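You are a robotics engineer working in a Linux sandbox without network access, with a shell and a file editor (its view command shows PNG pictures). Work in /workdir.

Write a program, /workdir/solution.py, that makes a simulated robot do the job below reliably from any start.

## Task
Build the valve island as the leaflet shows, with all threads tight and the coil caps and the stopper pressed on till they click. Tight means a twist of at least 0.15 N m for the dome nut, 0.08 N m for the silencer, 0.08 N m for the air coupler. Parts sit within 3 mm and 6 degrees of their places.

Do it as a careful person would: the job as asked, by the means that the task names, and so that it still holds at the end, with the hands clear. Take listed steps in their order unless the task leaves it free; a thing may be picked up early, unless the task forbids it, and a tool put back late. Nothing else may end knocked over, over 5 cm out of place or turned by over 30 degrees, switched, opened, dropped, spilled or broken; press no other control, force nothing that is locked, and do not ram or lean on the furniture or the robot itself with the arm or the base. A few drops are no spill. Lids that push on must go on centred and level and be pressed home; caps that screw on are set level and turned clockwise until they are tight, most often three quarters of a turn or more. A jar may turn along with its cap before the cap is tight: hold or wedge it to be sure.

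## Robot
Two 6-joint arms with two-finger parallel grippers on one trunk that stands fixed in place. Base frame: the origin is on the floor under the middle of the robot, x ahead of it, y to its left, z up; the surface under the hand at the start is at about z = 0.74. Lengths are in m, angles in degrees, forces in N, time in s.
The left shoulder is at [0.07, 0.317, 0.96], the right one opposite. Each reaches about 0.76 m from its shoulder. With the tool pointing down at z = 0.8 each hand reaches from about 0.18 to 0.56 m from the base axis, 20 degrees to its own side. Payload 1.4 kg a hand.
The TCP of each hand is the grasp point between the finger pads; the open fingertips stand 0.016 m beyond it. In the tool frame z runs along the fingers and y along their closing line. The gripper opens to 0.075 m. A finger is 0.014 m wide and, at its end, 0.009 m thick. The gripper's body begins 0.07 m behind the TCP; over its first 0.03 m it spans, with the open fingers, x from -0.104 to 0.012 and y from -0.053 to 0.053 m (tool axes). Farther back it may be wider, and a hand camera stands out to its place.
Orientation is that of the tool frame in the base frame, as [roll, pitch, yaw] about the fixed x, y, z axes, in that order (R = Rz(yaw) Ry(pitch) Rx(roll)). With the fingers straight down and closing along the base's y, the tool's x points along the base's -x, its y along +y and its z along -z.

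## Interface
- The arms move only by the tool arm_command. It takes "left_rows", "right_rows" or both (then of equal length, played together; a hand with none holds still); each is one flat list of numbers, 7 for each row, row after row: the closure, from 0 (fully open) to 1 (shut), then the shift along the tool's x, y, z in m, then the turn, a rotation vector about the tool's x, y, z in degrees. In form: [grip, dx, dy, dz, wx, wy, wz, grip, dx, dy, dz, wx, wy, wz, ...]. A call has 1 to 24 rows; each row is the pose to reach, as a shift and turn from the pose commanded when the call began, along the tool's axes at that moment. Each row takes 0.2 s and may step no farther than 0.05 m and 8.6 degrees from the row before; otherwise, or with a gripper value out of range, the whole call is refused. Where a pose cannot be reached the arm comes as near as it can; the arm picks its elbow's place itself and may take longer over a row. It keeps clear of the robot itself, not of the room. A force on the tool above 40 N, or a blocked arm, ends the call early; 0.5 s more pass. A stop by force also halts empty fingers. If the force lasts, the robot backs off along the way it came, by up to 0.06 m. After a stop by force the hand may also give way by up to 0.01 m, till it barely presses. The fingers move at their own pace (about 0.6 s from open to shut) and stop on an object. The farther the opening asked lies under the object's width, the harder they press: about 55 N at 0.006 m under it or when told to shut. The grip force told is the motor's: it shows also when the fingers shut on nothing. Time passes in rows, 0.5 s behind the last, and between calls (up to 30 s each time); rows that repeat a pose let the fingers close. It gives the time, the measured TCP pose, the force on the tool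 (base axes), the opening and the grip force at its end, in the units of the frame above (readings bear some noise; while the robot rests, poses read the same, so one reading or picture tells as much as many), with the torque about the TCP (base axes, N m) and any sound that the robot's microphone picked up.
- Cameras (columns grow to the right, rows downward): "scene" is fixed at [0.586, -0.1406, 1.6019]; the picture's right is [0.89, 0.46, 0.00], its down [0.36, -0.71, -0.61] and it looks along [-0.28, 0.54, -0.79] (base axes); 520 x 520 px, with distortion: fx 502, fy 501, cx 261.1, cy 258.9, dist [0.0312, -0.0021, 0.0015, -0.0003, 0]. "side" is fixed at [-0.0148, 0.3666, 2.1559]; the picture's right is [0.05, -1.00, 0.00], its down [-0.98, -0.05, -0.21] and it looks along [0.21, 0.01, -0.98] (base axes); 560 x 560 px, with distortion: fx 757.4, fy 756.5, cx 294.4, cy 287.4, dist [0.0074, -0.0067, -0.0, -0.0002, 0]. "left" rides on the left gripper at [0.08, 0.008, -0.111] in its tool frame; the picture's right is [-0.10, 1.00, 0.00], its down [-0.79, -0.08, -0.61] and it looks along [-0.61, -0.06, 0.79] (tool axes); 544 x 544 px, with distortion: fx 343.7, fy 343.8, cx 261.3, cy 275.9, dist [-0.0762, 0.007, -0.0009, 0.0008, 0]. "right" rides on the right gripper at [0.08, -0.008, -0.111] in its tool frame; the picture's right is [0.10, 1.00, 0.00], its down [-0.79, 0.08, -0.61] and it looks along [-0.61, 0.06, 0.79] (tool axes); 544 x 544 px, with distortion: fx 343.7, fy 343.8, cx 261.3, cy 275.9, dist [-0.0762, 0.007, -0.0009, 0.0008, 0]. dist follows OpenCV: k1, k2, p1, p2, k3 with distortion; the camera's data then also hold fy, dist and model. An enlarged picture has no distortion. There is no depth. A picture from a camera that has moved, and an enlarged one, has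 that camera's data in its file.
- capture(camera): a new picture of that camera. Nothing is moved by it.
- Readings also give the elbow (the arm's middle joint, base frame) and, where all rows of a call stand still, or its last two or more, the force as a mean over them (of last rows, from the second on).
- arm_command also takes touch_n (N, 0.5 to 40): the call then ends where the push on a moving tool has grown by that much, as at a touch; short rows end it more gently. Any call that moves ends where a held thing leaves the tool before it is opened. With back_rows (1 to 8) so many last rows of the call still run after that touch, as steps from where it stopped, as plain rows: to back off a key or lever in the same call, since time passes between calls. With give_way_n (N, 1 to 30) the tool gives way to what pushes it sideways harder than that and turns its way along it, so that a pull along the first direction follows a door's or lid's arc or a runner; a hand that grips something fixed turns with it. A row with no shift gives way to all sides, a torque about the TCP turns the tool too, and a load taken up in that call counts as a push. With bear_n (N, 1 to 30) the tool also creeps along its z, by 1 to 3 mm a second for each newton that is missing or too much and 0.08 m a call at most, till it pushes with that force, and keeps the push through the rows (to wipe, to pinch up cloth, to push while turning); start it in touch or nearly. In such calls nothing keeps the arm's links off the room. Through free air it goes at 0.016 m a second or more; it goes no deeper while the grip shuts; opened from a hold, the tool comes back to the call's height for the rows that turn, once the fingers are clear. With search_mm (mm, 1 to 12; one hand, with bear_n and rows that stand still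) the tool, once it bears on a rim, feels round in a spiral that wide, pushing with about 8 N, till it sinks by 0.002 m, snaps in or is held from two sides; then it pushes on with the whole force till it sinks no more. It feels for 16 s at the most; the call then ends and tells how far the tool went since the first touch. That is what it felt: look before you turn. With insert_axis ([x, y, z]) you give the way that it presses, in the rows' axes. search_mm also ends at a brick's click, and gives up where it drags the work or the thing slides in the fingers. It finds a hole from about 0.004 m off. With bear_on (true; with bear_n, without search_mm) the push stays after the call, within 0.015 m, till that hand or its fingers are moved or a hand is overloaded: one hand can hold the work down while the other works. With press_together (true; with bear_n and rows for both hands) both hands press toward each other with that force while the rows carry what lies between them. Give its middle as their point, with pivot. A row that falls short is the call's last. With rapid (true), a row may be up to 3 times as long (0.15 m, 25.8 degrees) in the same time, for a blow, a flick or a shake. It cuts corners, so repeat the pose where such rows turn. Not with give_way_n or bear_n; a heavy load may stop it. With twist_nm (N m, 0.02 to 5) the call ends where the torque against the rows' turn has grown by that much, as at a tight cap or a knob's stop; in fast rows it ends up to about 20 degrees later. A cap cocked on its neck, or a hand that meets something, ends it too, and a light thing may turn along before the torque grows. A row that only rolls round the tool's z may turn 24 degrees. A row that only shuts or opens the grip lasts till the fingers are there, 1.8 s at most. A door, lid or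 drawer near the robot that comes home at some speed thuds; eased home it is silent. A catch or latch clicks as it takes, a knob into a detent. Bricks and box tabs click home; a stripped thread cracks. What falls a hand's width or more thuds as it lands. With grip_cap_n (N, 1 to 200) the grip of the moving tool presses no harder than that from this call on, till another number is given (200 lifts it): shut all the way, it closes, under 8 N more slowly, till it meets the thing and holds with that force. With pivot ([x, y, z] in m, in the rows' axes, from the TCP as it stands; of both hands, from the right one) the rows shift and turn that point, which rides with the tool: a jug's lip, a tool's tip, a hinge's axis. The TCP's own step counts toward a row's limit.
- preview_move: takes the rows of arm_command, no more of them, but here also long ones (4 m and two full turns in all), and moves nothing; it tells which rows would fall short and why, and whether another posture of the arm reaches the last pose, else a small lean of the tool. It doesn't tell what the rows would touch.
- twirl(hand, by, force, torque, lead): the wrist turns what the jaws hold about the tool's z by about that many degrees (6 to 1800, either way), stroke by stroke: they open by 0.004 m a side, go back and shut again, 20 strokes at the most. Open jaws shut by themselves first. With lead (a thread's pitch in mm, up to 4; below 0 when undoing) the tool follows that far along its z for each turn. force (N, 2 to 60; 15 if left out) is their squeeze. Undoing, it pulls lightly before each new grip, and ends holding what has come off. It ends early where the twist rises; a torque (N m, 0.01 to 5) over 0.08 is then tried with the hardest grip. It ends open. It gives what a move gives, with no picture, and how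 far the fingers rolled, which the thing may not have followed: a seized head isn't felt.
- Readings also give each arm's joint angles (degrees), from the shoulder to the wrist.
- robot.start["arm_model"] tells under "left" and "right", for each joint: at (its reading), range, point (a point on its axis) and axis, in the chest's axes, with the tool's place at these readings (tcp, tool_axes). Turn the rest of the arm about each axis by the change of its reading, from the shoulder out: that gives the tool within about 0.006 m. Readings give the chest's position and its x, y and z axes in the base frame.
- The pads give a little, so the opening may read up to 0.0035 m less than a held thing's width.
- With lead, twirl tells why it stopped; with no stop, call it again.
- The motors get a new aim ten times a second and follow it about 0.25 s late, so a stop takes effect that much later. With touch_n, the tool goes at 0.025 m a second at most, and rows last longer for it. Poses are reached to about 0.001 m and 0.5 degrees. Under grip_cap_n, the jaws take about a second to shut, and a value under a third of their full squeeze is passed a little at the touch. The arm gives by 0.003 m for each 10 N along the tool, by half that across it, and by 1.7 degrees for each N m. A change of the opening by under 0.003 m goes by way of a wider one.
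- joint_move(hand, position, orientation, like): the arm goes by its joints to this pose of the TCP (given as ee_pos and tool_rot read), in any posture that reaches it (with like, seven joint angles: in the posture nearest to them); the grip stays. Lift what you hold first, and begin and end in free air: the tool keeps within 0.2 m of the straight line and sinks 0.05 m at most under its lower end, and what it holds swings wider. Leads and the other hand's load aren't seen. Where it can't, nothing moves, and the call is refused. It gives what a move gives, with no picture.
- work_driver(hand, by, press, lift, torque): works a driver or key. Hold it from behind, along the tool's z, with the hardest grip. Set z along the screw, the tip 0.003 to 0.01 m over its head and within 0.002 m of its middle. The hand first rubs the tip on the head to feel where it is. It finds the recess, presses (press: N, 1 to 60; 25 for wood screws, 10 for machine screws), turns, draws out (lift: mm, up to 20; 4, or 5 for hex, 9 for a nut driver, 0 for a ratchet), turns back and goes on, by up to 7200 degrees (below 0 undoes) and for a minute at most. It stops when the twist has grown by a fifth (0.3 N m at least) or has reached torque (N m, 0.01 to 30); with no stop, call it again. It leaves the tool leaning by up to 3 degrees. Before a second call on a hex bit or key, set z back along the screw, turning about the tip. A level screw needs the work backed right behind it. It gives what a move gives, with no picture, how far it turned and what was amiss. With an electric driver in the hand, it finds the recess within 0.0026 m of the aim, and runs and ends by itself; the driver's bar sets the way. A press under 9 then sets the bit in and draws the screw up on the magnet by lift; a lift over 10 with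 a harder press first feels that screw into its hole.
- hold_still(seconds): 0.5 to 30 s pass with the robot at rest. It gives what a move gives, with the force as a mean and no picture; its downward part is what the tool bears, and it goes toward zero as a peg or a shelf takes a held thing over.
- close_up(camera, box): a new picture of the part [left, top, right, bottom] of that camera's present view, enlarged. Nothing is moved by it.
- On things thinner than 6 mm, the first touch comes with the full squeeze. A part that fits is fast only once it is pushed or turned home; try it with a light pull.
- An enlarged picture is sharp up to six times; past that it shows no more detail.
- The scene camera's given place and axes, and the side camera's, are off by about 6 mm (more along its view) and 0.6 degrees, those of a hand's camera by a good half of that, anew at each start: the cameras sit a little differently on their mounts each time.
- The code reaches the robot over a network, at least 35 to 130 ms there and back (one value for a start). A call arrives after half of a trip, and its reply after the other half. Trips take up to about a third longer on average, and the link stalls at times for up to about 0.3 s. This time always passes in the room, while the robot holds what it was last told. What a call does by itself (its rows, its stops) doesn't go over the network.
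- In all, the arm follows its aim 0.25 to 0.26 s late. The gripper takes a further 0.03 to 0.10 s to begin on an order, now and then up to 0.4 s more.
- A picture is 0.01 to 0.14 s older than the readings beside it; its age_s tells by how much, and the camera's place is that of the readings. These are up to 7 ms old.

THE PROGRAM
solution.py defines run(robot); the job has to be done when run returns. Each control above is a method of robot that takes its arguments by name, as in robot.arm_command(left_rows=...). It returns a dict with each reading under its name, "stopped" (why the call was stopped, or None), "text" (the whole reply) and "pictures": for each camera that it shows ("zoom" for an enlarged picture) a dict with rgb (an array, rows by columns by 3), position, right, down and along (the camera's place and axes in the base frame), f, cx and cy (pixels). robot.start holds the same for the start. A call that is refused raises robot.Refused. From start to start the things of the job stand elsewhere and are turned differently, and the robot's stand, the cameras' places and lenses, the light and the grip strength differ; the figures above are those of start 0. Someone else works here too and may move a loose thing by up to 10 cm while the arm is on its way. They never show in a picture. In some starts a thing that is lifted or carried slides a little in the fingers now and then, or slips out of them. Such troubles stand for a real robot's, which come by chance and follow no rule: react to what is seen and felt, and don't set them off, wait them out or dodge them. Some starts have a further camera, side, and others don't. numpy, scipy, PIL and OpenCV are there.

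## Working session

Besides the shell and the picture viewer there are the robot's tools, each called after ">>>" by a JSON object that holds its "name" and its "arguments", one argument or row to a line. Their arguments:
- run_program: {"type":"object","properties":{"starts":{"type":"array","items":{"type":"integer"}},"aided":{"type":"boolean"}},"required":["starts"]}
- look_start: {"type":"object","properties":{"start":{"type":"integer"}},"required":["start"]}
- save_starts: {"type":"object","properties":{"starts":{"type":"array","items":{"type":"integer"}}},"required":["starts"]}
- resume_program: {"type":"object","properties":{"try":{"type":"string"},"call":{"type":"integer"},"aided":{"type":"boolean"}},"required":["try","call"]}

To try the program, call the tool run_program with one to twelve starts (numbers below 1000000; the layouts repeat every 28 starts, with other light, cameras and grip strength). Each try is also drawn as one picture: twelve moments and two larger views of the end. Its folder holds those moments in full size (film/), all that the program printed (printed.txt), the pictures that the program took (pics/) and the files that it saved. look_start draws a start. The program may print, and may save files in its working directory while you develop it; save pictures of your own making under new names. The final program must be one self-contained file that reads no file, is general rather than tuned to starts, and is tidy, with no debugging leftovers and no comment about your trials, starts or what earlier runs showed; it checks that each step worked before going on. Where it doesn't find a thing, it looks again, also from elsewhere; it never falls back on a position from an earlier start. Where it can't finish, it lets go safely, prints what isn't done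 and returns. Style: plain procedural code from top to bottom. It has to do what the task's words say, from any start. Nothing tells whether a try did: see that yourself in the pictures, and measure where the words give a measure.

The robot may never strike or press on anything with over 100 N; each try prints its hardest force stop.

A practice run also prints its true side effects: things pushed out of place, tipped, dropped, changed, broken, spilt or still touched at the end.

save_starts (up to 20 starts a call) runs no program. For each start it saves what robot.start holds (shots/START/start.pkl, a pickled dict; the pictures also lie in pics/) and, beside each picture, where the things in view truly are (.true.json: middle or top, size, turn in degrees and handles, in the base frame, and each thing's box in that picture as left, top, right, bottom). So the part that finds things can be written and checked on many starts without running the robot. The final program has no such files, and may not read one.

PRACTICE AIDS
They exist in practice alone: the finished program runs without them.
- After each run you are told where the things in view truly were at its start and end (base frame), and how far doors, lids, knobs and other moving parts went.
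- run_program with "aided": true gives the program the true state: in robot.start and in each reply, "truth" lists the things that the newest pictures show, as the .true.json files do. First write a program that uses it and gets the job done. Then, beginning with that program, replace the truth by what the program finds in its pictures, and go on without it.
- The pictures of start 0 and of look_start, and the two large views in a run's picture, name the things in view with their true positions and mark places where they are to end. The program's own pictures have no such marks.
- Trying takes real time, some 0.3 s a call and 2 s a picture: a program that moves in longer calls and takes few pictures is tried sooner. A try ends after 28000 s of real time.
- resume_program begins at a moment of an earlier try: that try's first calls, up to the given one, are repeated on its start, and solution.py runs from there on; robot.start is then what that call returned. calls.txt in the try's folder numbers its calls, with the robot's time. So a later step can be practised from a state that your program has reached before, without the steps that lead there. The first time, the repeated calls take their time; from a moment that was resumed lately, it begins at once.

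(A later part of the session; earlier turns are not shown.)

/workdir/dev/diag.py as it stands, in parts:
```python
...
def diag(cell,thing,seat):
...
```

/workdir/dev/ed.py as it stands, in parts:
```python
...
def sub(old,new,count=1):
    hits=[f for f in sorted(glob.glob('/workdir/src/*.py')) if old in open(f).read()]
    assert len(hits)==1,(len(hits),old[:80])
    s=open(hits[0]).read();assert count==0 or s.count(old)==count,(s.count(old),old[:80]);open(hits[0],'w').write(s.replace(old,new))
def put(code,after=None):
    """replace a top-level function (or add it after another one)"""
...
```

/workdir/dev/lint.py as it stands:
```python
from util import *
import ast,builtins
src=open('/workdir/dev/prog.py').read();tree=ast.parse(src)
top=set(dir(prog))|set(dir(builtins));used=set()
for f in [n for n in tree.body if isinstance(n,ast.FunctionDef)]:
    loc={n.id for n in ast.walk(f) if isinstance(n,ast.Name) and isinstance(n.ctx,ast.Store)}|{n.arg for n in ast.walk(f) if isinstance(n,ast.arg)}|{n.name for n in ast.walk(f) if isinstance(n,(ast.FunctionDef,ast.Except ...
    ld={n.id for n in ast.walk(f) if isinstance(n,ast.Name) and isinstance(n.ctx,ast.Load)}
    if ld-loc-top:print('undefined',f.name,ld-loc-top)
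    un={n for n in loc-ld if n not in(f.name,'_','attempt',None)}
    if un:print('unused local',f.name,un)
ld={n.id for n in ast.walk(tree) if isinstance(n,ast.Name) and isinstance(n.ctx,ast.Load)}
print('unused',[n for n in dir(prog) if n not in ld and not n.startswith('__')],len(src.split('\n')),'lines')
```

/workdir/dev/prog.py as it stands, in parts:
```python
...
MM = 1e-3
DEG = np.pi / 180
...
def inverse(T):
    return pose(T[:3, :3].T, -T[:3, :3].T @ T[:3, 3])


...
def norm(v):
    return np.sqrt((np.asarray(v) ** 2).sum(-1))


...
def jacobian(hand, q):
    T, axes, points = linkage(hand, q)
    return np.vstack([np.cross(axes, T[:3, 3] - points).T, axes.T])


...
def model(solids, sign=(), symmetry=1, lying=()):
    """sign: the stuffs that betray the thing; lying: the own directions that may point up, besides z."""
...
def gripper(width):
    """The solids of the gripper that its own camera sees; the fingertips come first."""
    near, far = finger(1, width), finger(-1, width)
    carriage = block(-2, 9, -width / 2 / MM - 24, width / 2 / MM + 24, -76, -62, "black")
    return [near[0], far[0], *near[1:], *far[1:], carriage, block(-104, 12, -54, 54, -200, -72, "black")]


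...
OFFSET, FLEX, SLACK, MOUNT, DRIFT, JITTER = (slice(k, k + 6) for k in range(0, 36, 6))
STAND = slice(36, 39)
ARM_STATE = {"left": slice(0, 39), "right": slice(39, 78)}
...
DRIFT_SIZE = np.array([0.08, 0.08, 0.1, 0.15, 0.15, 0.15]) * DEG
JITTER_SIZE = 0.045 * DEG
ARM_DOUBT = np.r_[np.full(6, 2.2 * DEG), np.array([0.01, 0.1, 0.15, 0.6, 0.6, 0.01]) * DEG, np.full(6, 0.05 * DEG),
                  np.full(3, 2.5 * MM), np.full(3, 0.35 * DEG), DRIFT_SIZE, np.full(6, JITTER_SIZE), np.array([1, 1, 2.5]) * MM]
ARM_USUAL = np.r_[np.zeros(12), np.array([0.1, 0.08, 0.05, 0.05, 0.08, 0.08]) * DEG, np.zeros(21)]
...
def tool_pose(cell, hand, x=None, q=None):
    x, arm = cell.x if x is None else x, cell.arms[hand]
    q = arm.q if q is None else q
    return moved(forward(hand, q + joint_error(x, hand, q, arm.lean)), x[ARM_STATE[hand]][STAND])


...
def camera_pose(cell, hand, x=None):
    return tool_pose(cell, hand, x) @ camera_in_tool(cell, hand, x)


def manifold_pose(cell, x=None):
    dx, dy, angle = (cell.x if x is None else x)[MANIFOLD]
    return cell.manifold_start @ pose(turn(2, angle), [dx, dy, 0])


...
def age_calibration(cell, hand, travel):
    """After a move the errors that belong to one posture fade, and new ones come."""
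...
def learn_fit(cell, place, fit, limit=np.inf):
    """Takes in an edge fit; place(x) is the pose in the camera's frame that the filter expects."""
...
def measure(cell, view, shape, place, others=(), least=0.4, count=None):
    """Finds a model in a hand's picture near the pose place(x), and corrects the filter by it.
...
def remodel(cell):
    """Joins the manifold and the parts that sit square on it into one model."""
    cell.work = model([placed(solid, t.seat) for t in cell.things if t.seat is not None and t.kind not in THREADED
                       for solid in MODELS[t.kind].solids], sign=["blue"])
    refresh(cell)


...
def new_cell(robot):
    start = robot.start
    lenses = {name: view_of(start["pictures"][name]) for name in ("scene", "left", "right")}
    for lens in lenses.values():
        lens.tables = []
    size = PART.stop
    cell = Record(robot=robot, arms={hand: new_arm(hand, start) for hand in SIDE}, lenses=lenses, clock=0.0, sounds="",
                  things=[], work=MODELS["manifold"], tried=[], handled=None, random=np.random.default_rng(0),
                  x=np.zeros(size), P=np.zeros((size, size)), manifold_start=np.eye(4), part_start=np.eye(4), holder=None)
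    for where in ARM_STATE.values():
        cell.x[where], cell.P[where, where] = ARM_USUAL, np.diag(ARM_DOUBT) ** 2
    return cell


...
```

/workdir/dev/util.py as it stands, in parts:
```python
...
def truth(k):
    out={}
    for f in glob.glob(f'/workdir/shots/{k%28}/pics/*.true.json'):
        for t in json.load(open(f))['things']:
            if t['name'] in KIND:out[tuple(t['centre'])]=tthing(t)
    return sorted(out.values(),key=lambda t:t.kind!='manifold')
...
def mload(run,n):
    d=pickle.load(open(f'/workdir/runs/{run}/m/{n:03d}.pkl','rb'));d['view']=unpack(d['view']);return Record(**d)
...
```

```bash
cd /workdir; cat src/h_looking.py src/f_motion.py
```

```text
# ---------------------------------------------------------------- taking pictures

SCENE_ZOOM = 3


def hide_robot(cell, view, own=None):
    """Masks the platform and the arms in a view, and the gripper of the hand that took it."""
    for tile in PLATFORM_TILES:
        if apply(inverse(view.pose), tile.corners)[:, 2].min() > 0.01:
            paint(view.hidden, view, tile, np.eye(4), 1)
    for hand, arm in cell.arms.items():
        if hand == own:
            mask = paint(np.zeros_like(view.hidden), view, model(gripper(arm.width)), tool_pose(cell, hand), 1)
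            view.hidden |= cv2.dilate(mask, np.ones((3, 3), np.uint8), iterations=int(view.f[0] / 170))
            continue
        centres, radii = arm_balls(hand, arm.q)
        seen = apply(inverse(view.pose), centres)
        for point, pixel, radius in zip(seen, project(view, seen), radii):
            if point[2] > 0.3 * norm(point):
                cv2.circle(view.hidden, tuple(int(n) for n in pixel), int(radius * view.f[0] / point[2]), 1, -1)


def allow_for_exposure(view, things):
    """Scales a view's table colour to the brightness of the table and the plate in it."""
    small = cut_out(view, np.zeros(2), np.array(view.hidden.shape, float), 0.2)
    known, shade = paint_things(small, things), shades(small.rgb, view.table)
    plate = known == STUFFS["alu"]
    grey = (small.hidden == 0) & (abs(shade[..., 1:]) < 0.7).all(-1) & ((known == 0) | plate) & (shade[..., 0] > -0.7)
    if grey.sum() > 500:
        view.table = view.table * np.exp(np.percentile((shade[..., 0] - 0.25 * plate)[grey], 65))


def bench_colour(cell, view):
    """The table's colour in a view, from the places round the manifold, or None."""
    places = table_places(cell.bench, (-0.4, 0.4), (-0.09, 0.25), 0.01)
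    return table_colour(view, places[gap_to(obstacles(cell, cell.things[1:]), places) > 0.02])


def shoot(cell, hand, middle=None, radius=0.0):
    """A picture from a hand's camera: its whole view, or an enlarged one of a ball."""
    lens = cell.lenses[hand]
    if middle is None:
        view = view_of(cell.robot.capture(camera=hand)["pictures"][hand])
    else:
        size = len(lens.rgb)
        seen = apply(inverse(camera_pose(cell, hand)), middle)
        half = np.clip(radius * lens.f[0] * norm(seen) / max(seen[2], 0.02) ** 2, size / 12, size / 2)
        centre = np.clip(project(lens, seen), half, size - half)
        view = view_of(cell.robot.close_up(camera=hand, box=[*map(float, centre - half), *map(float, centre + half)])["pictures"]["zoom"])
    view.pose, view.hand = camera_pose(cell, hand), hand
    hide_robot(cell, view, hand)
    colour = bench_colour(cell, view) if middle is None else None
    lens.tables += [] if colour is None else [colour]
    colours = np.array(lens.tables or cell.lenses["scene"].tables)
    view.table = np.median(colours / colours.mean(1)[:, None], 0) * np.median(colours.mean(1))
    if colour is not None:
        view.table *= np.clip(colour.mean() / view.table.mean(), 0.7, 1.4)
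    else:
        allow_for_exposure(view, cell.things)
    return view


def piece_together(lens, tiles):
    """Joins enlarged pictures; each has its own exposure, and is matched to the others where they overlap."""
    size = (SCENE_ZOOM * len(lens.rgb),) * 2
    f, c = lens.f[[0, 0]] * SCENE_ZOOM, lens.c * SCENE_ZOOM
    rgb, filled = np.zeros((*size, 3), np.float16), np.zeros(size, bool)
    gain = 1.0
    for tile in sorted(tiles, key=lambda tile: norm(tile.c - len(tile.rgb) / 2)):
        warp = np.c_[np.diag(f / tile.f), c - f / tile.f * tile.c]
        colours = cv2.warpAffine(tile.rgb, warp, size)
        inside = cv2.warpAffine(np.pad(np.ones(np.array(tile.hidden.shape) - 4, np.uint8), 2), warp, size, flags=cv2.INTER_NEAREST) > 0
        shared = inside & filled & (colours[..., 1] > 40) & (colours[..., 1] < 225)
        if shared.sum() > 200:
            gain = np.median(rgb[shared, 1].astype(np.float32) / colours[shared, 1])
        rgb[inside & ~filled] = colours[inside & ~filled] * gain
        filled |= inside
    return Record(pose=lens.pose, rgb=np.minimum(rgb + 0.5, 255).astype(np.uint8), hidden=(~filled).astype(np.uint8),
                  f=f, c=c, dist=np.zeros(5), hand=None)


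def scene_view(cell, places):
    """One large picture from the scene camera, pieced together from enlarged ones that show the places."""
    lens = cell.lenses["scene"]
    size = len(lens.rgb)
    side = size / SCENE_ZOOM + 5
    pixels = pixels_of(lens, places)
    pixels = pixels[in_sight(lens, pixels)]
    steps = lambda span: np.linspace(span.min(), max(span.max() - side, span.min()), int(np.ptp(span) / (side - 5)) + 1)
    tiles = []
    for top in steps(pixels[:, 1]):
        span = pixels[(pixels[:, 1] >= top) & (pixels[:, 1] <= top + side), 0]
        for left in steps(span) if len(span) else ():
            corner = np.minimum([left, top], size - side)
            reply = cell.robot.close_up(camera="scene", box=[*map(float, corner), *map(float, corner + side)])
            tiles.append(view_of(reply["pictures"]["zoom"]))
    view = piece_together(lens, tiles)
    hide_robot(cell, view)
    view.table = bench_colour(cell, view)
    lens.tables.append(view.table)
    return view


def table_places(T, xs, ys, step=0.02):
    """A grid of points on the table, in the frame T."""
    grid = np.stack(np.meshgrid(np.arange(xs[0], xs[1] + MM, step), np.arange(ys[0], ys[1] + MM, step), [0]), -1)
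    return apply(T, grid.reshape(-1, 3))


# ---------------------------------------------------------------- measuring

def likely_poses(shape, T, doubt):
    """Poses strewn along those main axes of a pose's doubt that are too wide for one fit to edges."""
    size = np.repeat([1, min(shape.radius, 0.05)], 3)
    spreads, axes = np.linalg.eigh(doubt * np.outer(size, size))
    return [T @ shift(k * np.sqrt(spread) * axis / size) for spread, axis in zip(spreads, axes.T)
            if spread > (1.5 * MM) ** 2 for k in (-1.6, -0.8, 0.8, 1.6)]


def colour_guess(view, shape, T, others, shifts, turns):
    """The pose near T whose colours fit best; shifts and turns (about the base axes) tell how far off T may be."""
    reach = 3 * shifts + 1.5 * turns.max() * min(shape.radius, 0.05)
    patch = evidence_near(view, shape, apply(T, shape.middle), reach, others)
    step = max(3 * MM / shape.radius, 2 * DEG)
    n = int(2.5 * turns[2] / step) if shape.symmetry != ROUND else 0
    starts = [spun(T, k * step, apply(T, shape.middle)) for k in range(-n, n + 1)]
    return match(patch, shape, starts, reach, [min(shifts, 0.01), *np.minimum(turns, [0.15, 0.15, step])], 40)[1]


def measure(cell, view, shape, place, others=(), least=0.4, count=None):
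    """Finds a model in a hand's picture near the pose place(x), and corrects the filter by it.

    Gives the edge fit, or None where its quality is under least. With count, only so many solids are sought.
    """
    def seen(x):
        return inverse(camera_pose(cell, view.hand, x)) @ place(x)

    def fit_from(start, error):
        scale = 6 / (error * per_metre)
        start = to_camera @ start
        if scale < 0.8 and not count:
            small = cut_out(view, np.zeros(2), np.array(view.hidden.shape, float), scale)
            start = getattr(fit_edges(small, start, shape.solids, bodies, prior, expected, 6), "pose", start)
        return fit_edges(view, start, shape.solids, bodies, prior, expected, np.clip(error * per_metre, 2, 7), count)

    view.pose = camera_pose(cell, view.hand)
    to_camera = inverse(view.pose)
    T, expected, doubt = place(cell.x), seen(cell.x), doubt_of(cell, seen)
    prior, per_metre = np.linalg.inv(doubt), view.f[0] / max(norm(apply(expected, shape.middle)), 0.14)
    bodies = [(to_camera @ t.pose, MODELS[t.kind].solids) for t in others if in_front(view, t)]
    shifts = np.sqrt(np.diag(doubt)[:3].max())
    turns = np.sqrt(np.diag(T[:3, :3] @ doubt[3:, 3:] @ T[:3, :3].T))
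    error = shifts + 0.5 * turns.max() * min(shape.radius, 0.05)
    fits = [fit_from(T, min(error, 2 * MM + 0.01 * shape.radius))]
    if count and error > 1.5 * MM:
        fits += [fit_from(moved(T, view.pose[:3, :2] @ step * 1.3 * shifts), error) for step in itertools.product(range(-2, 3), repeat=2)]
    elif error > 2.5 * MM:
        fits.append(fit_from(colour_guess(view, shape, T, others, shifts, turns), 0.6 * MM + 0.015 * shape.radius))
        if max(fit.quality if fit else 0 for fit in fits) < least + 0.2:
            fits += [fit_from(start, 1.5 * MM) for start in likely_poses(shape, T, doubt)]
    fit = max(filter(None, fits), key=lambda fit: fit.quality, default=None)
    if fit is None or fit.quality < least or learn_fit(cell, seen, fit, 45) > 45:
        return None
    view.pose = camera_pose(cell, view.hand)
    refresh(cell)
    return fit


def in_front(view, thing):
    """Whether a thing may show in a view."""
    seen, radius = apply(inverse(view.pose), middle_of(thing)), MODELS[thing.kind].radius
    border = 1.5 * radius * view.f[0] / max(seen[2], 0.01)
    pixel = project(view, seen)
    return thing.kind != "leaflet" and seen[2] > -radius and (pixel > -border).all() and (pixel < len(view.rgb) + border).all()


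def refresh(cell):
    """Puts the manifold, and all that is mounted on it, where the filter has it."""
    for thing in cell.things:
        if thing.seat is not None:
            thing.pose = manifold_pose(cell) @ thing.seat


def remodel(cell):
    """Joins the manifold and the parts that sit square on it into one model."""
    cell.work = model([placed(solid, t.seat) for t in cell.things if t.seat is not None and t.kind not in THREADED
                       for solid in MODELS[t.kind].solids], sign=["blue"])
    refresh(cell)


def measure_manifold(cell, view):
    """Finds the manifold, with all that sits square on it, in a hand's picture."""
    others = [t for t in cell.things if t.seat is None or t.kind in THREADED]
    return measure(cell, view, cell.work, lambda x: manifold_pose(cell, x), others, 0.5)


def find_work(cell, view):
    """Measures the manifold, allowing for ever larger shifts if it isn't where it was."""
    for doubt in (0, 3 * MM, 12 * MM):
        loosen_manifold(cell, doubt)
        if measure_manifold(cell, view):
            return
    raise RuntimeError("the manifold is not where it was")


def measure_fingers(cell, hand):
    """Shows the filter where the fingertips stand in the hand's picture."""
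    width = cell.arms[hand].width
    view = shoot(cell, hand, apply(tool_pose(cell, hand), np.array([0, 0, 8 * MM])), width / 2 + 0.018)
    view.hidden[:] = 0
    return measure(cell, view, model(gripper(width)), lambda x: tool_pose(cell, hand, x), count=2)


# ---------------------------------------------------------------- moving the soft arms
#
# A joint rests off its command by a bias and by its friction. A second filter learns both for each arm,
# with the shifts that the controller adds to its aim, and each row is commanded that much beyond its goal.

LAG_USUAL = np.r_[np.zeros(15), np.array([0.33, 0.6, 0.45, 0.62, 0.62, 0.52]) * DEG, np.array([0.06, 0.05, 0.1]) * DEG]
LAG_DOUBT = np.r_[np.full(3, 5 * MM), np.full(3, 0.5 * DEG), np.array([0.1, 0.3, 0.3, 0.3, 0.3, 0.3, 0.06, 0.1, 0.5]) * DEG,
                  np.array([0.12, 0.35, 0.25, 0.2, 0.2, 0.2, 0.03, 0.04, 0.1]) * DEG]
LAG_LIMIT = np.r_[np.full(6, np.inf), np.full(6, 1.3 * DEG), 2.5 * LAG_DOUBT[12:]]
AIM_LOST = np.diag(np.r_[np.full(3, 10 * MM), np.full(3, 1.5 * DEG)]) ** 2
AIM_SCATTER = np.diag(np.r_[0.5 * MM, 0.5 * MM, 0.75 * MM, np.full(3, 0.15 * DEG)]) ** 2
PRESLIDING = 0.13 * DEG
WRIST_DELAY = np.array([0, 0, 0, 1, 1, 1]) * 0.4
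SETTLING_TIME = 1.15
NO_PUSH = np.zeros(6)
FREE_AIR_FORCE = 11


def lag_terms(q, lean):
    """The lag of each joint behind its command is this matrix times the arm's lag parameters."""
    load = np.diag(weight_torque(q))[:, 1:4]
    return np.hstack([np.zeros((6, 6)), np.eye(6), load, -np.diag(lean), -abs(load) * np.reshape(lean, (6, 1))])


def new_arm(hand, start):
    q = joints_read(start, hand)
    return Record(q=q, aim=forward(hand, q), lean=np.zeros(6), run_in=np.zeros(6),
                  opening=FULL_OPENING, width=start[hand + "_gripper_width"], easy_elbow=40 * DEG,
                  lag=LAG_USUAL.copy(), lag_doubt=np.diag(LAG_DOUBT) ** 2, mount=camera_mount(hand),
                  force=np.zeros(3), moment=np.zeros(3), calibrated=False, load=np.zeros((0, 3)))


def aim_gap(arm, hand, lean):
    """How far the aim that would explain the joints' rest lies from the supposed one, along and about the base axes."""
    implied = forward(hand, arm.q - lag_terms(arm.q, lean) @ arm.lag)
    return np.r_[(implied - arm.aim)[:3, 3], unshift(implied @ inverse(arm.aim))[3:]]


def learn_lag(arm, hand, free):
    """Compares where the joints came to rest with their command, and judges from that which way they lean."""
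    J, gap = jacobian(hand, arm.q), aim_gap(arm, hand, arm.lean)
    to_joints = np.linalg.pinv(J, 0.01)
    friction = -lag_terms(arm.q, np.ones(6))[:, 15:] @ arm.lag[15:]
    A = np.hstack([np.eye(6), J @ lag_terms(arm.q, arm.lean)[:, 6:]])
    noise = AIM_SCATTER + J @ np.diag(0.05 * DEG + friction * np.exp(-arm.run_in / (0.35 * DEG))) ** 2 @ J.T
    if free and gap @ np.linalg.solve(A @ arm.lag_doubt @ A.T + noise, gap) > 20:
        free = (abs(to_joints @ aim_gap(arm, hand, np.zeros(6))) > friction + 0.5 * DEG).any()
        arm.lag_doubt[:3, :3] += AIM_LOST[:3, :3] * (1 if free else 0.04)
        arm.lag_doubt[:6, :6] += np.diag(gap ** 2) * free
    if free:
        gain = arm.lag_doubt @ A.T @ np.linalg.inv(A @ arm.lag_doubt @ A.T + noise)
        arm.lag = np.clip(arm.lag + gain @ gap, LAG_USUAL - LAG_LIMIT, LAG_USUAL + LAG_LIMIT)
        arm.lag_doubt = arm.lag_doubt - gain @ A @ arm.lag_doubt
        arm.aim = pose(shift(arm.lag[:6])[:3, :3] @ arm.aim[:3, :3], arm.aim[:3, 3] + arm.lag[:3])
        arm.lag[:6] = 0
    felt = np.clip(-to_joints @ aim_gap(arm, hand, np.zeros(6)) / np.maximum(friction, 0.1 * DEG), -1, 1)
    arm.run_in = arm.run_in * free
    arm.lean = np.where(arm.run_in > 0.6 * DEG, arm.lean, felt)


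def take_readings(cell, reply):
    cell.clock = reply["clock"] - time.process_time()
    cell.sounds += reply["text"].partition("heard:")[2].partition("\n")[0]
    for hand, arm in cell.arms.items():
        q = joints_read(reply, hand)
        age_calibration(cell, hand, norm(q - arm.q))
        arm.q, arm.width = q, reply[hand + "_gripper_width"]
        arm.force = np.array(reply.get(hand + "_mean force", reply[hand + "_ft_force"]))
        arm.moment = np.array(reply[hand + "_moment"])


def lose_aim(cell, hand):
    """After a stop, or a move that the robot made by itself, its aim is only known to be near the tool."""
    arm = cell.arms[hand]
    arm.lean, arm.run_in = np.zeros(6), np.zeros(6)
    arm.aim = forward(hand, arm.q - lag_terms(arm.q, arm.lean) @ arm.lag)
    arm.lag_doubt[:6, :6] += AIM_LOST


def trouble(arm, text):
    """The mishap for a move that went wrong; an arm that was stretched out at the time will shun that more."""
    if arm.q[2] < STRETCHED:
        arm.easy_elbow = min(arm.easy_elbow + 5 * DEG, 55 * DEG)
    return RuntimeError(text)


def row(q, opening=None, push=NO_PUSH):
    """One row of a move: joint readings to reach, the fingers' opening, and a force and torque to exert."""
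    return Record(q=q, opening=opening, push=push)


def drive(cell, hand, rows, free=True, **options):
    """Plays rows; free tells that they end touching nothing. Gives whether twist_nm ended them; other stops are mishaps."""
    arm = cell.arms[hand]
    q, lean, run_in, last, opening = arm.q, arm.lean, arm.run_in, arm.aim, arm.opening
    steps = []
    for r in rows:
        step = r.q - q
        run_in = np.where(step * lean >= 0, run_in, 0) + abs(step)
        q, lean = r.q, np.clip(lean + step / PRESLIDING, -1, 1)
        command = q - lag_terms(q, lean) @ arm.lag + WRIST_DELAY * step * (r is not rows[-1])
        if r.push.any():
            command = command + jacobian(hand, q).T @ r.push / STIFFNESS
        goal = forward(hand, np.clip(bent(command, max(command[2], LOWEST[2])), LOWEST, HIGHEST))
        opening = opening if r.opening is None else r.opening
        gap = unshift(inverse(last) @ goal)
        n = int(max(norm(gap[:3]) / 0.049, norm(gap[3:]) / (8.5 * DEG))) + 1
        steps += [(last @ shift(gap * (k + 1) / n), opening) for k in range(n)]
        last = goal
    travel = norm(q - arm.q)
    for some in np.array_split(range(len(steps)), (len(steps) + 23) // 24):
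        numbers, back, began = [], inverse(arm.aim), cell.clock
        for goal, opening in steps[some[0]:some[-1] + 1]:
            x = unshift(back @ goal)
            numbers += [np.clip(1 - opening / FULL_OPENING, 0, 1), *x[:3], *(x[3:] / DEG)]
        reply = cell.robot.arm_command(**{hand + "_rows": [float(x) for x in numbers]}, **options)
        take_readings(cell, reply)
        way = (goal - arm.aim)[:3, 3]
        carry = np.eye(len(arm.lag))
        carry[:3, 3:6] = np.cross(way, np.eye(3))
        arm.lag_doubt = carry @ arm.lag_doubt @ carry.T
        arm.aim, arm.opening = goal, opening
        if reply["stopped"] or "out of reach" in reply["text"]:
            lose_aim(cell, hand)
            if "twist_nm" in options and reply["stopped"] and "left the tool" not in reply["stopped"]:
                return True
            raise trouble(arm, reply["stopped"] or "a pose was out of reach")
        cell.extra = cell.clock - began - 0.2 * len(numbers) / 7
        if cell.extra > SETTLING_TIME:
            arm.lag_doubt[:3, :3] += np.eye(3) * min(MM + 0.03 * norm(way), 0.01) ** 2
    arm.lean, arm.run_in = lean, run_in
    arm.lag_doubt += np.diag(np.r_[np.full(3, 0.2 * MM), np.zeros(3), np.full(6, 0.08 * DEG * np.sqrt(travel + 0.02)), np.zeros(12)]) ** 2
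    learn_lag(arm, hand, free and arm.force[2] < 3 and norm(arm.force) < FREE_AIR_FORCE)
    return False


def straight(cell, hand, start, end, steps):
    """Joint readings along a straight line between two true tool poses; steps are fractions of the way."""
    turning = unshift(inverse(start) @ end)[3:]
    poses = np.array([pose(start[:3, :3] @ shift([0, 0, 0, *turning * k])[:3, :3], start[:3, 3] + (end - start)[:3, 3] * k)
                      for k in [0.0, *steps]])
    lean = np.clip(np.diff(joints_for(cell, hand, poses), axis=0) / PRESLIDING, -1, 1)
    return list(joints_for(cell, hand, poses[1:], lean))


def paced(length, first, top, last):
    """Fractions of a way for rows whose steps grow from first up to top and shrink again to last."""
    marks, step = [0.0], first / 2
    while marks[-1] < length:
        step = min(2 * step, top, max(last, (length - marks[-1]) / 2.2))
        marks.append(marks[-1] + step)
    return np.array(marks[1:] or [1.0]) / (marks[-1] or 1.0)


def swing(hand, start, end):
    """Joint readings on the direct way between two postures, one for each row."""
    poses = [forward(hand, start + (end - start) * k / 6) for k in range(7)]
    gaps = np.array([unshift(inverse(a) @ b) for a, b in zip(poses, poses[1:])])
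    n = int(6 * max(norm(gaps[:, :3]).max() / 0.045, norm(gaps[:, 3:]).max() / (7.8 * DEG))) + 1
    if min(start[2], end[2]) < STRETCHED:
        n = max(n, int(abs(end[2] - start[2]) / (5 * DEG)) + 1)
    return [start + (end - start) * (k + 1) / n for k in range(n)]
```

```bash
cd /workdir; cp -r src src_bak7; cat > dev/t.py <<'E'
from top import *
from multiprocessing import Pool
def prior(sd,rest,qh):
    D=ARM_DOUBT.copy();D[OFFSET]=np.array(sd)*DEG;D[STAND]=np.array(rest)*MM
    A=np.eye(39)
    if qh is not None:A[STAND,OFFSET]=-jacobian('left',np.array(qh)*DEG)[:3]
    return A@np.diag(D)**2@A.T
V={'old':prior([2.2]*6,[1,1,2.5],None),'a':prior([2.2]*6,[2,2,2.5],[0,20,90,70,0,0]),'b':prior([.8,.8,.8,2.5,2,2.5],[2,2,2.5],[0,20,90,70,0,0]),'c':prior([.8,.8,.8,2.5,2,2.5],[2,2,2.5],[0,5,105,70,0,0])}
def one(r):
    k=int(r.split('start')[1]);T=truth(k)[0].pose;D=[]
    for n in range(1,24):
        d=mload(r,n)
        if d.name not in('work','fingers'):break
        D.append(d)
    out=[]
    # fits once with the old filter
    fits=[]
    for d in D:
        got=[];f=prog.learn_fit
        prog.learn_fit=lambda c,p,fit,l:(got.append(fit),f(c,p,fit,l))[1]
        c=d.cell;remodel(c);h=d.view.hand;x,P=c.x.copy(),c.P.copy()
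        ok=measure(c,d.view,c.work,lambda x:manifold_pose(c,x),d.others,.5) if d.name=='work' else measure(c,d.view,model(gripper(c.arms[h].width)),lambda x:tool_pose(c,h,x),count=2)
        prog.learn_fit=f;fits.append(got[-1] if ok else None);c.x,c.P=x,P
    for name,P0 in V.items():
        x,P=D[0].cell.x.copy(),D[0].cell.P.copy();q={h:a.q for h,a in D[0].cell.arms.items()};S=0
        for w in ARM_STATE.values():P[w,w]=P0
        for d,fit in zip(D,fits):
            c=d.cell;keep=c.x,c.P;c.x,c.P=x,P;h=d.view.hand
            for g,a in c.arms.items():age_calibration(c,g,norm(a.q-q[g]));q[g]=a.q
            place=(lambda x:manifold_pose(c,x)) if d.name=='work' else (lambda x:tool_pose(c,h,x))
            if fit:S+=learn_fit(c,lambda x:inverse(camera_pose(c,h,x))@place(x),fit,1e9)
            x,P=c.x,c.P;M=manifold_pose(c);c.x,c.P=keep
        a=(np.arctan2(M[1,0],M[0,0])-np.arctan2(T[1,0],T[0,0]))/DEG
        out.append([*(M-T)[:2,3]/MM,(a+90)%180-90,S])
    return out
R=[os.path.basename(f) for f in sorted(glob.glob('/workdir/runs/029*')+glob.glob('/workdir/runs/03[02]*')) if os.path.exists(f+'/ck00.pkl')]
O=np.array(Pool(2).map(one,R))
for r,o in zip(R,O):print(r,np.round(o,1).ravel())
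print(np.sqrt((O[...,:3]**2).mean(0)),O[...,3].mean(0))
E
time OMP_NUM_THREADS=1 python dev/t.py | tail -n 70
```

```text
029_start31 [ 5.8  6.3  0.8 46.6 -0.7 -2.  -0.9 45.8 -0.5 -1.9 -0.6 49.7 -0.4 -2.9 -0.6 48.8]
029_start35 [ 4.8 -7.  -1.  16.6  5.3 -0.5  0.1 17.9  3.3 -0.6  0.7 19.1  3.5 -0.9  0.6 19. ]
029_start39 [-16.3 -15.1  -2.6  67.3   2.7   1.3   0.2  57.3   1.7   1.3   0.2  55.6   1.7   1.5   0.2  56.8]
029_start43 [-12.7   9.2   2.6  32.2   1.5   0.3   1.2  30.4   1.7   1.    0.7  33.5   1.5   1.6   0.7  32.6]
029_start44 [-11.7   6.4   1.3  23.5  -4.5  -0.1   1.   27.   -3.4   0.3   0.7  28.2  -3.5   0.8   0.9  28.2]
029_start52 [-18.   10.1   1.8  29.2  -2.9   1.6   1.1  37.   -2.8   2.    0.3  39.1  -3.1   2.4   0.5  38.7]
030_start29 [-4.9  2.3 -0.1 35.9  2.3 -0.6 -0.3 33.9  1.5 -0.5 -0.3 34.5  1.5 -0.6 -0.3 34.4]
030_start32 [ 3.8  5.8  0.9 48.7  1.3 -0.7 -0.1 41.4  0.8 -0.6  0.1 43.6  0.6 -0.9  0.  43.8]
030_start33 [ 3.8 -4.  -0.9 31.6  0.2  0.8  0.2 29.5 -0.5  0.8  0.1 29.8 -0.5  0.8  0.2 29.6]
030_start34 [ 0.3  9.5  0.8 42.2  1.4  1.4 -0.3 43.6 -0.2  1.2 -0.2 45.7 -0.2  1.3 -0.2 44.9]
030_start37 [-4.6  1.3  0.6 34.3  1.1 -0.9  0.1 32.2  0.4 -0.9  0.  32.6  0.4 -0.9  0.1 32. ]
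030_start41 [ 0.4  5.8  0.6 64.3 -0.2 -0.1 -0.5 57.5 -1.5 -0.4 -0.4 60.8 -1.5 -0.5 -0.4 61.4]
030_start47 [11.5  5.5  1.1 42.2  3.3 -1.1  0.3 38.8  3.  -1.   0.3 38.7  3.  -1.3  0.2 38.3]
030_start50 [-8.  -3.8 -0.9 57.4  1.7 -0.4 -0.5 48.2  1.3 -0.2 -0.4 46.7  1.3 -0.4 -0.4 46.5]
030_start59 [ 4.8  8.3  1.  46.   0.9 -1.3 -0.4 43.4  0.5 -1.1 -0.3 46.8  0.4 -1.8 -0.3 45.7]
030_start67 [-17.  -15.4  -2.6  86.1   2.1   1.8   0.3  66.3   1.4   1.7   0.3  64.9   1.5   1.8   0.3  65.7]
032_start56 [-14.3   3.1   0.2  19.1  -5.9  -1.8   1.3  20.3  -5.5  -1.2   1.   20.4  -5.5  -1.1   1.1  20.4]
032_start58 [ 0.9 -1.   0.5 31.7 -4.2  0.5  0.6 29.8 -3.5  0.7  0.4 30.8 -3.5  1.1  0.4 30.7]
032_start66 [14.5 -0.3 -0.6 61.5  2.3 -1.3 -0.1 56.8  1.8 -1.2 -0.2 53.4  1.9 -1.2 -0.2 53.1]
032_start68 [-3.8 -1.2  0.2 31.3 -1.4 -1.  -0.3 32.3 -1.4 -1.  -0.3 32.2 -1.3 -1.  -0.3 31.8]
032_start70 [ 0.   6.1  0.3 55.3  3.6 -0.2 -0.2 52.2  2.1 -0.2 -0.2 53.4  2.  -0.1 -0.2 53.1]
032_start73 [-0.6 -0.   0.2 37.3  1.   0.7  0.5 36.8  0.   0.9  0.3 38.2  0.1  1.1  0.3 37.8]
032_start74 [ 6.9  6.8  1.5 26.6  2.4  2.4 -0.7 27.2  1.2  2.3 -0.5 27.6  0.9  2.2 -0.3 27.7]
032_start77 [-5.2  0.7 -0.3 37.9  2.5 -0.4 -0.8 38.8  1.9 -0.3 -0.8 40.8  1.9 -0.6 -0.8 40.1]
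032_start79 [ 1.9 -0.5  0.5 39.1  2.6  0.1  0.2 38.4  1.6  0.1  0.3 39.1  1.6  0.   0.3 39.3]
032_start81 [ 0.6  5.3  0.5 64.2  3.   0.3 -0.2 58.5  2.4  0.4 -0.2 59.4  2.4  0.3 -0.1 58.6]
032_start82 [ 0.5 -4.5 -0.9 35.5  2.2  0.2 -0.1 36.   1.7  0.1 -0.2 37.6  1.8  0.3 -0.2 37. ]
[[8.68 6.72 1.17]
 [2.74 1.08 0.59]
 [2.13 1.07 0.44]
 [2.15 1.29 0.45]] [42.36 39.92 40.83 40.6 ]
real	4m59.690s
user	8m11.101s
sys	0m0.660s
```

```bash
cd /workdir/dev; cat ed.py; cat > e.py <<'E'
from ed import *
sub('''ARM_DOUBT = np.r_[np.full(6, 2.2 * DEG), np.array([0.01, 0.1, 0.15, 0.6, 0.6, 0.01]) * DEG, np.full(6, 0.05 * DEG),
                  np.full(3, 2.5 * MM), np.full(3, 0.35 * DEG), DRIFT_SIZE, np.full(6, JITTER_SIZE), np.array([1, 1, 2.5]) * MM]''',
'''ARM_DOUBT = np.r_[np.array([0.8, 0.8, 0.8, 2.5, 2, 2.5]) * DEG, np.array([0.01, 0.1, 0.15, 0.6, 0.6, 0.01]) * DEG, np.full(6, 0.05 * DEG),
                  np.full(3, 2.5 * MM), np.full(3, 0.35 * DEG), DRIFT_SIZE, np.full(6, JITTER_SIZE), np.array([2, 2, 2.5]) * MM]''')
put('''def first_doubt(hand):
    """The covariance of an arm's errors: whatever its joints are off by, its TCP is about right when it stands straight ahead."""
    ties = np.eye(len(ARM_DOUBT))
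    ties[STAND, OFFSET] = -jacobian(hand, np.array([0, 20, 90, 70, 0, 0]) * DEG)[:3]
    return ties @ np.diag(ARM_DOUBT) ** 2 @ ties.T''','camera_mount')
sub('''    for where in ARM_STATE.values():
        cell.x[where], cell.P[where, where] = ARM_USUAL, np.diag(ARM_DOUBT) ** 2''','''    for hand, where in ARM_STATE.items():
        cell.x[where], cell.P[where, where] = ARM_USUAL, first_doubt(hand)''')
E
python e.py; python lint.py; grep -n "STAND" ../src/*.py; cd ..; python dev/sm.py 032 | cut -c1-900
```

```text
import glob,re
def sub(old,new,count=1):
    hits=[f for f in sorted(glob.glob('/workdir/src/*.py')) if old in open(f).read()]
    assert len(hits)==1,(len(hits),old[:80])
    s=open(hits[0]).read();assert count==0 or s.count(old)==count,(s.count(old),old[:80]);open(hits[0],'w').write(s.replace(old,new))
def put(code,after=None):
    """replace a top-level function (or add it after another one)"""
    code=code.strip('\n')+'\n';name=re.match(r'def (\w+)',code).group(1)
    for f in sorted(glob.glob('/workdir/src/*.py')):
        s=open(f).read();m=re.search(r'^def %s\(.*?(?=\n\n\n\S|\Z)'%(after or name),s,re.S|re.M)
        if m:
            old=m.group(0);tail='\n' if old.endswith('\n') else ''
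            new=(old.rstrip('\n')+'\n\n\n' if after else '')+code.rstrip('\n')+tail
            open(f,'w').write(s[:m.start()]+new+s[m.end():]);return
    raise Exception('no '+name)
def drop(name):
    for f in sorted(glob.glob('/workdir/src/*.py')):
        s=open(f).read();m=re.search(r'\n\n^def %s\(.*?(?:\n(?=\n\n\S)|\Z)'%name,s,re.S|re.M)
        if m:open(f,'w').write(s[:m.start()]+s[m.end():]);return
    raise Exception('no '+name)
unused ['run'] 3071 lines
../src/e_calibration.py:9:STAND = slice(36, 39)
../src/e_calibration.py:30:    ties[STAND, OFFSET] = -jacobian(hand, np.array([0, 20, 90, 70, 0, 0]) * DEG)[:3]
../src/e_calibration.py:43:    return moved(forward(hand, q + joint_error(x, hand, q, arm.lean)), x[ARM_STATE[hand]][STAND])
../src/e_calibration.py:68:    T[..., :3, 3] -= cell.x[ARM_STATE[hand]][STAND]
032_start56 t=973/3230/654  open119 gas(e3) gas(e2) gas(r13 !123 the fingers missed the gasket<fetch,take> s r12 e2) val val(e2) val(r6) bar nut(15x2306) | push s s.. !446 no grasp is open on a nut<> s !456 no grasp is open on a nut<> s !465 no grasp is open on a nut<> s !474 no grasp is open on a nut<> s !483 no grasp is open on a nut<> s !492 no grasp is open on a nut<> s !501 no grasp is open on a nut<> s !510 no grasp is open on a nut<> s !519 no grasp is open on a nut<> s !528 no grasp is open on a nut<> s !537 no grasp is open on a nut<> s !546 no grasp is open on a nut<> s !555 no grasp is open on a nut<>
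032_start58 t=3719/6902/1070  open174 gas gas gas(s s..) val val(r4) val(r6 e2) bar nut(!505 the fingers missed the nut<screw_in,grip_seated> s 19x2352) nut(r10 s 15x1938) coi(r5 !701 the coil is not in the fingers as it was<fetch,put_aside> !705 the coil is not in the fingers as it was<free_hands,put_aside> s r10 !729 the fingers are held up on their way down<fetch,take> s..) coi(r5) coi(r10) cap cap cap sil(!916 the manifold is not where it was<enter,look_at_seat> s e3 !1022 the fingers are held up on their way down<screw_in,grip_seated> s 28x1060) sil(s s 9x1081) cou(20x1079) sto 
032_start66 t=2326/6992/3113  open124 gas(!68 stopped in row 13 (left hand): the held thing <arrive,travel> !70 the gasket is not in the fingers as it was<free_hands,put_aside> s !95 the gasket has slid too far in the fingers<fetch> s e2) gas(s !154 stopped in row 7 (right hand): the held thing <arrive,travel> !158 the gasket is not in the fingers as it was<free_hands,put_aside> s..) | push s s.. !427 stopped in row 7 (left hand): the held thing l<sweep,travel> !427 stopped in row 7 (left hand): the held thing l<sweep,travel> s.. r23 s r24 s r23 s r21 r21 !641 a pose was out of reach<arrive,travel> s s r28 s
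032_start68 t=3001/5234/672  open101 gas(e3) gas gas(r10 s s r12 s s r15 s s r17) val val(r5) val(r6) bar(r8 !306 stopped in row 4 (right hand): the held thing <take,glide> s e2) nut(16x2317) nut(16x2140) coi coi(r5) coi(r11 !715 stopped in row 7 (right hand): the force on th<reach_grip,close_in> s r15) cap cap cap sil(!926 the fingers are held up on their way down<screw_in,grip_seated> s 13x1084) sil(r6 9x1076) cou(!1072 stopped in row 4 (right hand): the held thing <take,glide> s 12x1080) sto 
032_start70 t=1492/3588/711  open92 gas gas gas val(e2) val val(r9 !193 stopped in row 8 (left hand): the held thing l<arrive,travel> s..) bar(s s..) nut(r12 s 26x2311) | push !640 no grasp is open on a nut<> s !648 no grasp is open on a nut<> s !655 no grasp is open on a nut<> s !662 no grasp is open on a nut<> s !669 no grasp is open on a nut<> s !676 no grasp is open on a nut<> s !683 no grasp is open on a nut<> s !690 no grasp is open on a nut<> s !697 no grasp is open on a nut<> s !704 no grasp is open on a nut<> s !711 no grasp is open on a nut<> s !718 no grasp is open on a nut<> s !725 no grasp is open on a nut<>
032_start73 t=5472/8501/1543  open94 gas gas gas(s s.. !157 the gasket has slid too far in the fingers<fetch> s s e5 !218 the manifold is not where it was<check_seat> s) val val val bar(e4 !348 the bar does not sit right<> s !421 the bar does not go onto its seat<fetch> s e6) nut(15x2312) nut(r11 s 21x2118) coi coi coi(r9) cap(s r11) cap(r9 s) cap(s s..) sil(e4 !1444 the silencer does not come tight<> s 67x1076) sil(r11 15x1084) | coupler !2106 the coupler does not come tight<> s !2476 the coupler does not come tight<>
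032_start74 t=2437/4341/462  open60 gas gas(e3) gas(r17) val(r6) val(r5 e3) val(r8 e2) bar nut(e2 15x2306) nut(s e2 13x2123) coi coi coi(r5) cap(e2) cap(e2) cap sil(13x1079) sil(r37 r9 9x1083) cou(10x1081) sto(e3) 
032_start76 t=103/248/44  
032_start77 t=2801/5047/661  open97 gas gas(r11) gas(r12 e2) val val(r5) val(r9) bar(r15 !275 the fingers missed the bar<fetch,take> s r12 !308 the fingers missed the bar<fetch,take> s r13 !339 the fingers missed the bar<fetch,take> s r14 r12 !383 the fingers missed the bar<fetch,take> s r14 !414 the fingers missed the bar<fetch,take> s r15 e7) nut(e2 15x2314) nut(16x2128) coi coi(e2) coi(r6) cap cap cap sil(e2 13x1088) sil(9x1080) cou(10x1079) sto(!1309 the stopper does not go onto its seat<fetch> s) 
032_start79 t=2457/4517/505  open98 gas gas(e4) gas val val val(r6) bar(r12) nut(e2 20x2322) nut(r9 s 22x2161) coi coi(r7) coi(r7) cap cap(e2) cap sil(14x1082) sil(r9 10x1077) cou(13x1076) sto 
032_start81 t=2511/4868/619  open124 gas gas(e3) gas val val val(r7) bar(r14) nut(20x2314) nut(r12 s e4 21x2125) coi(r6) coi coi cap(e4) cap cap | silencer !942 the fingers are held up on their way down<screw_in,grip_seated> s !978 the fingers are held up on their way down<screw_in,grip_seated> s !999 the fingers are held up on their way down<screw_in,grip_seated> s !1020 the fingers are held up on their way down<screw_in,grip_seated> s !1041 the fingers are held up on their way down<screw_in,grip_seated> s !1062 the fingers are held up on their way down<screw_in,grip_seated> s !1085 the fingers are held up on their way down<screw_in,grip_seated> s !1107 the fingers are held up on their way down<screw_in,grip_seated> s !1128 the fingers are held up on their way down<screw_in,grip_seated> s !1149 the fingers are held up on their way d
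032_start82 t=1761/5019/1594  open187 gas(e4) gas(r15 s r15) gas(r19 !159 the fingers missed the gasket<fetch,take> s r20) val val(r15 !238 the valve is not in the fingers as it was<fetch,take> s r15) | valve s s.. r14 s.. r16 s r14 r14 s r14 r5 s r15 r7 s r16 s s r16 r14 r8 s r34 r14 r9 s r17 r10 s r35 r14 r10 s
```

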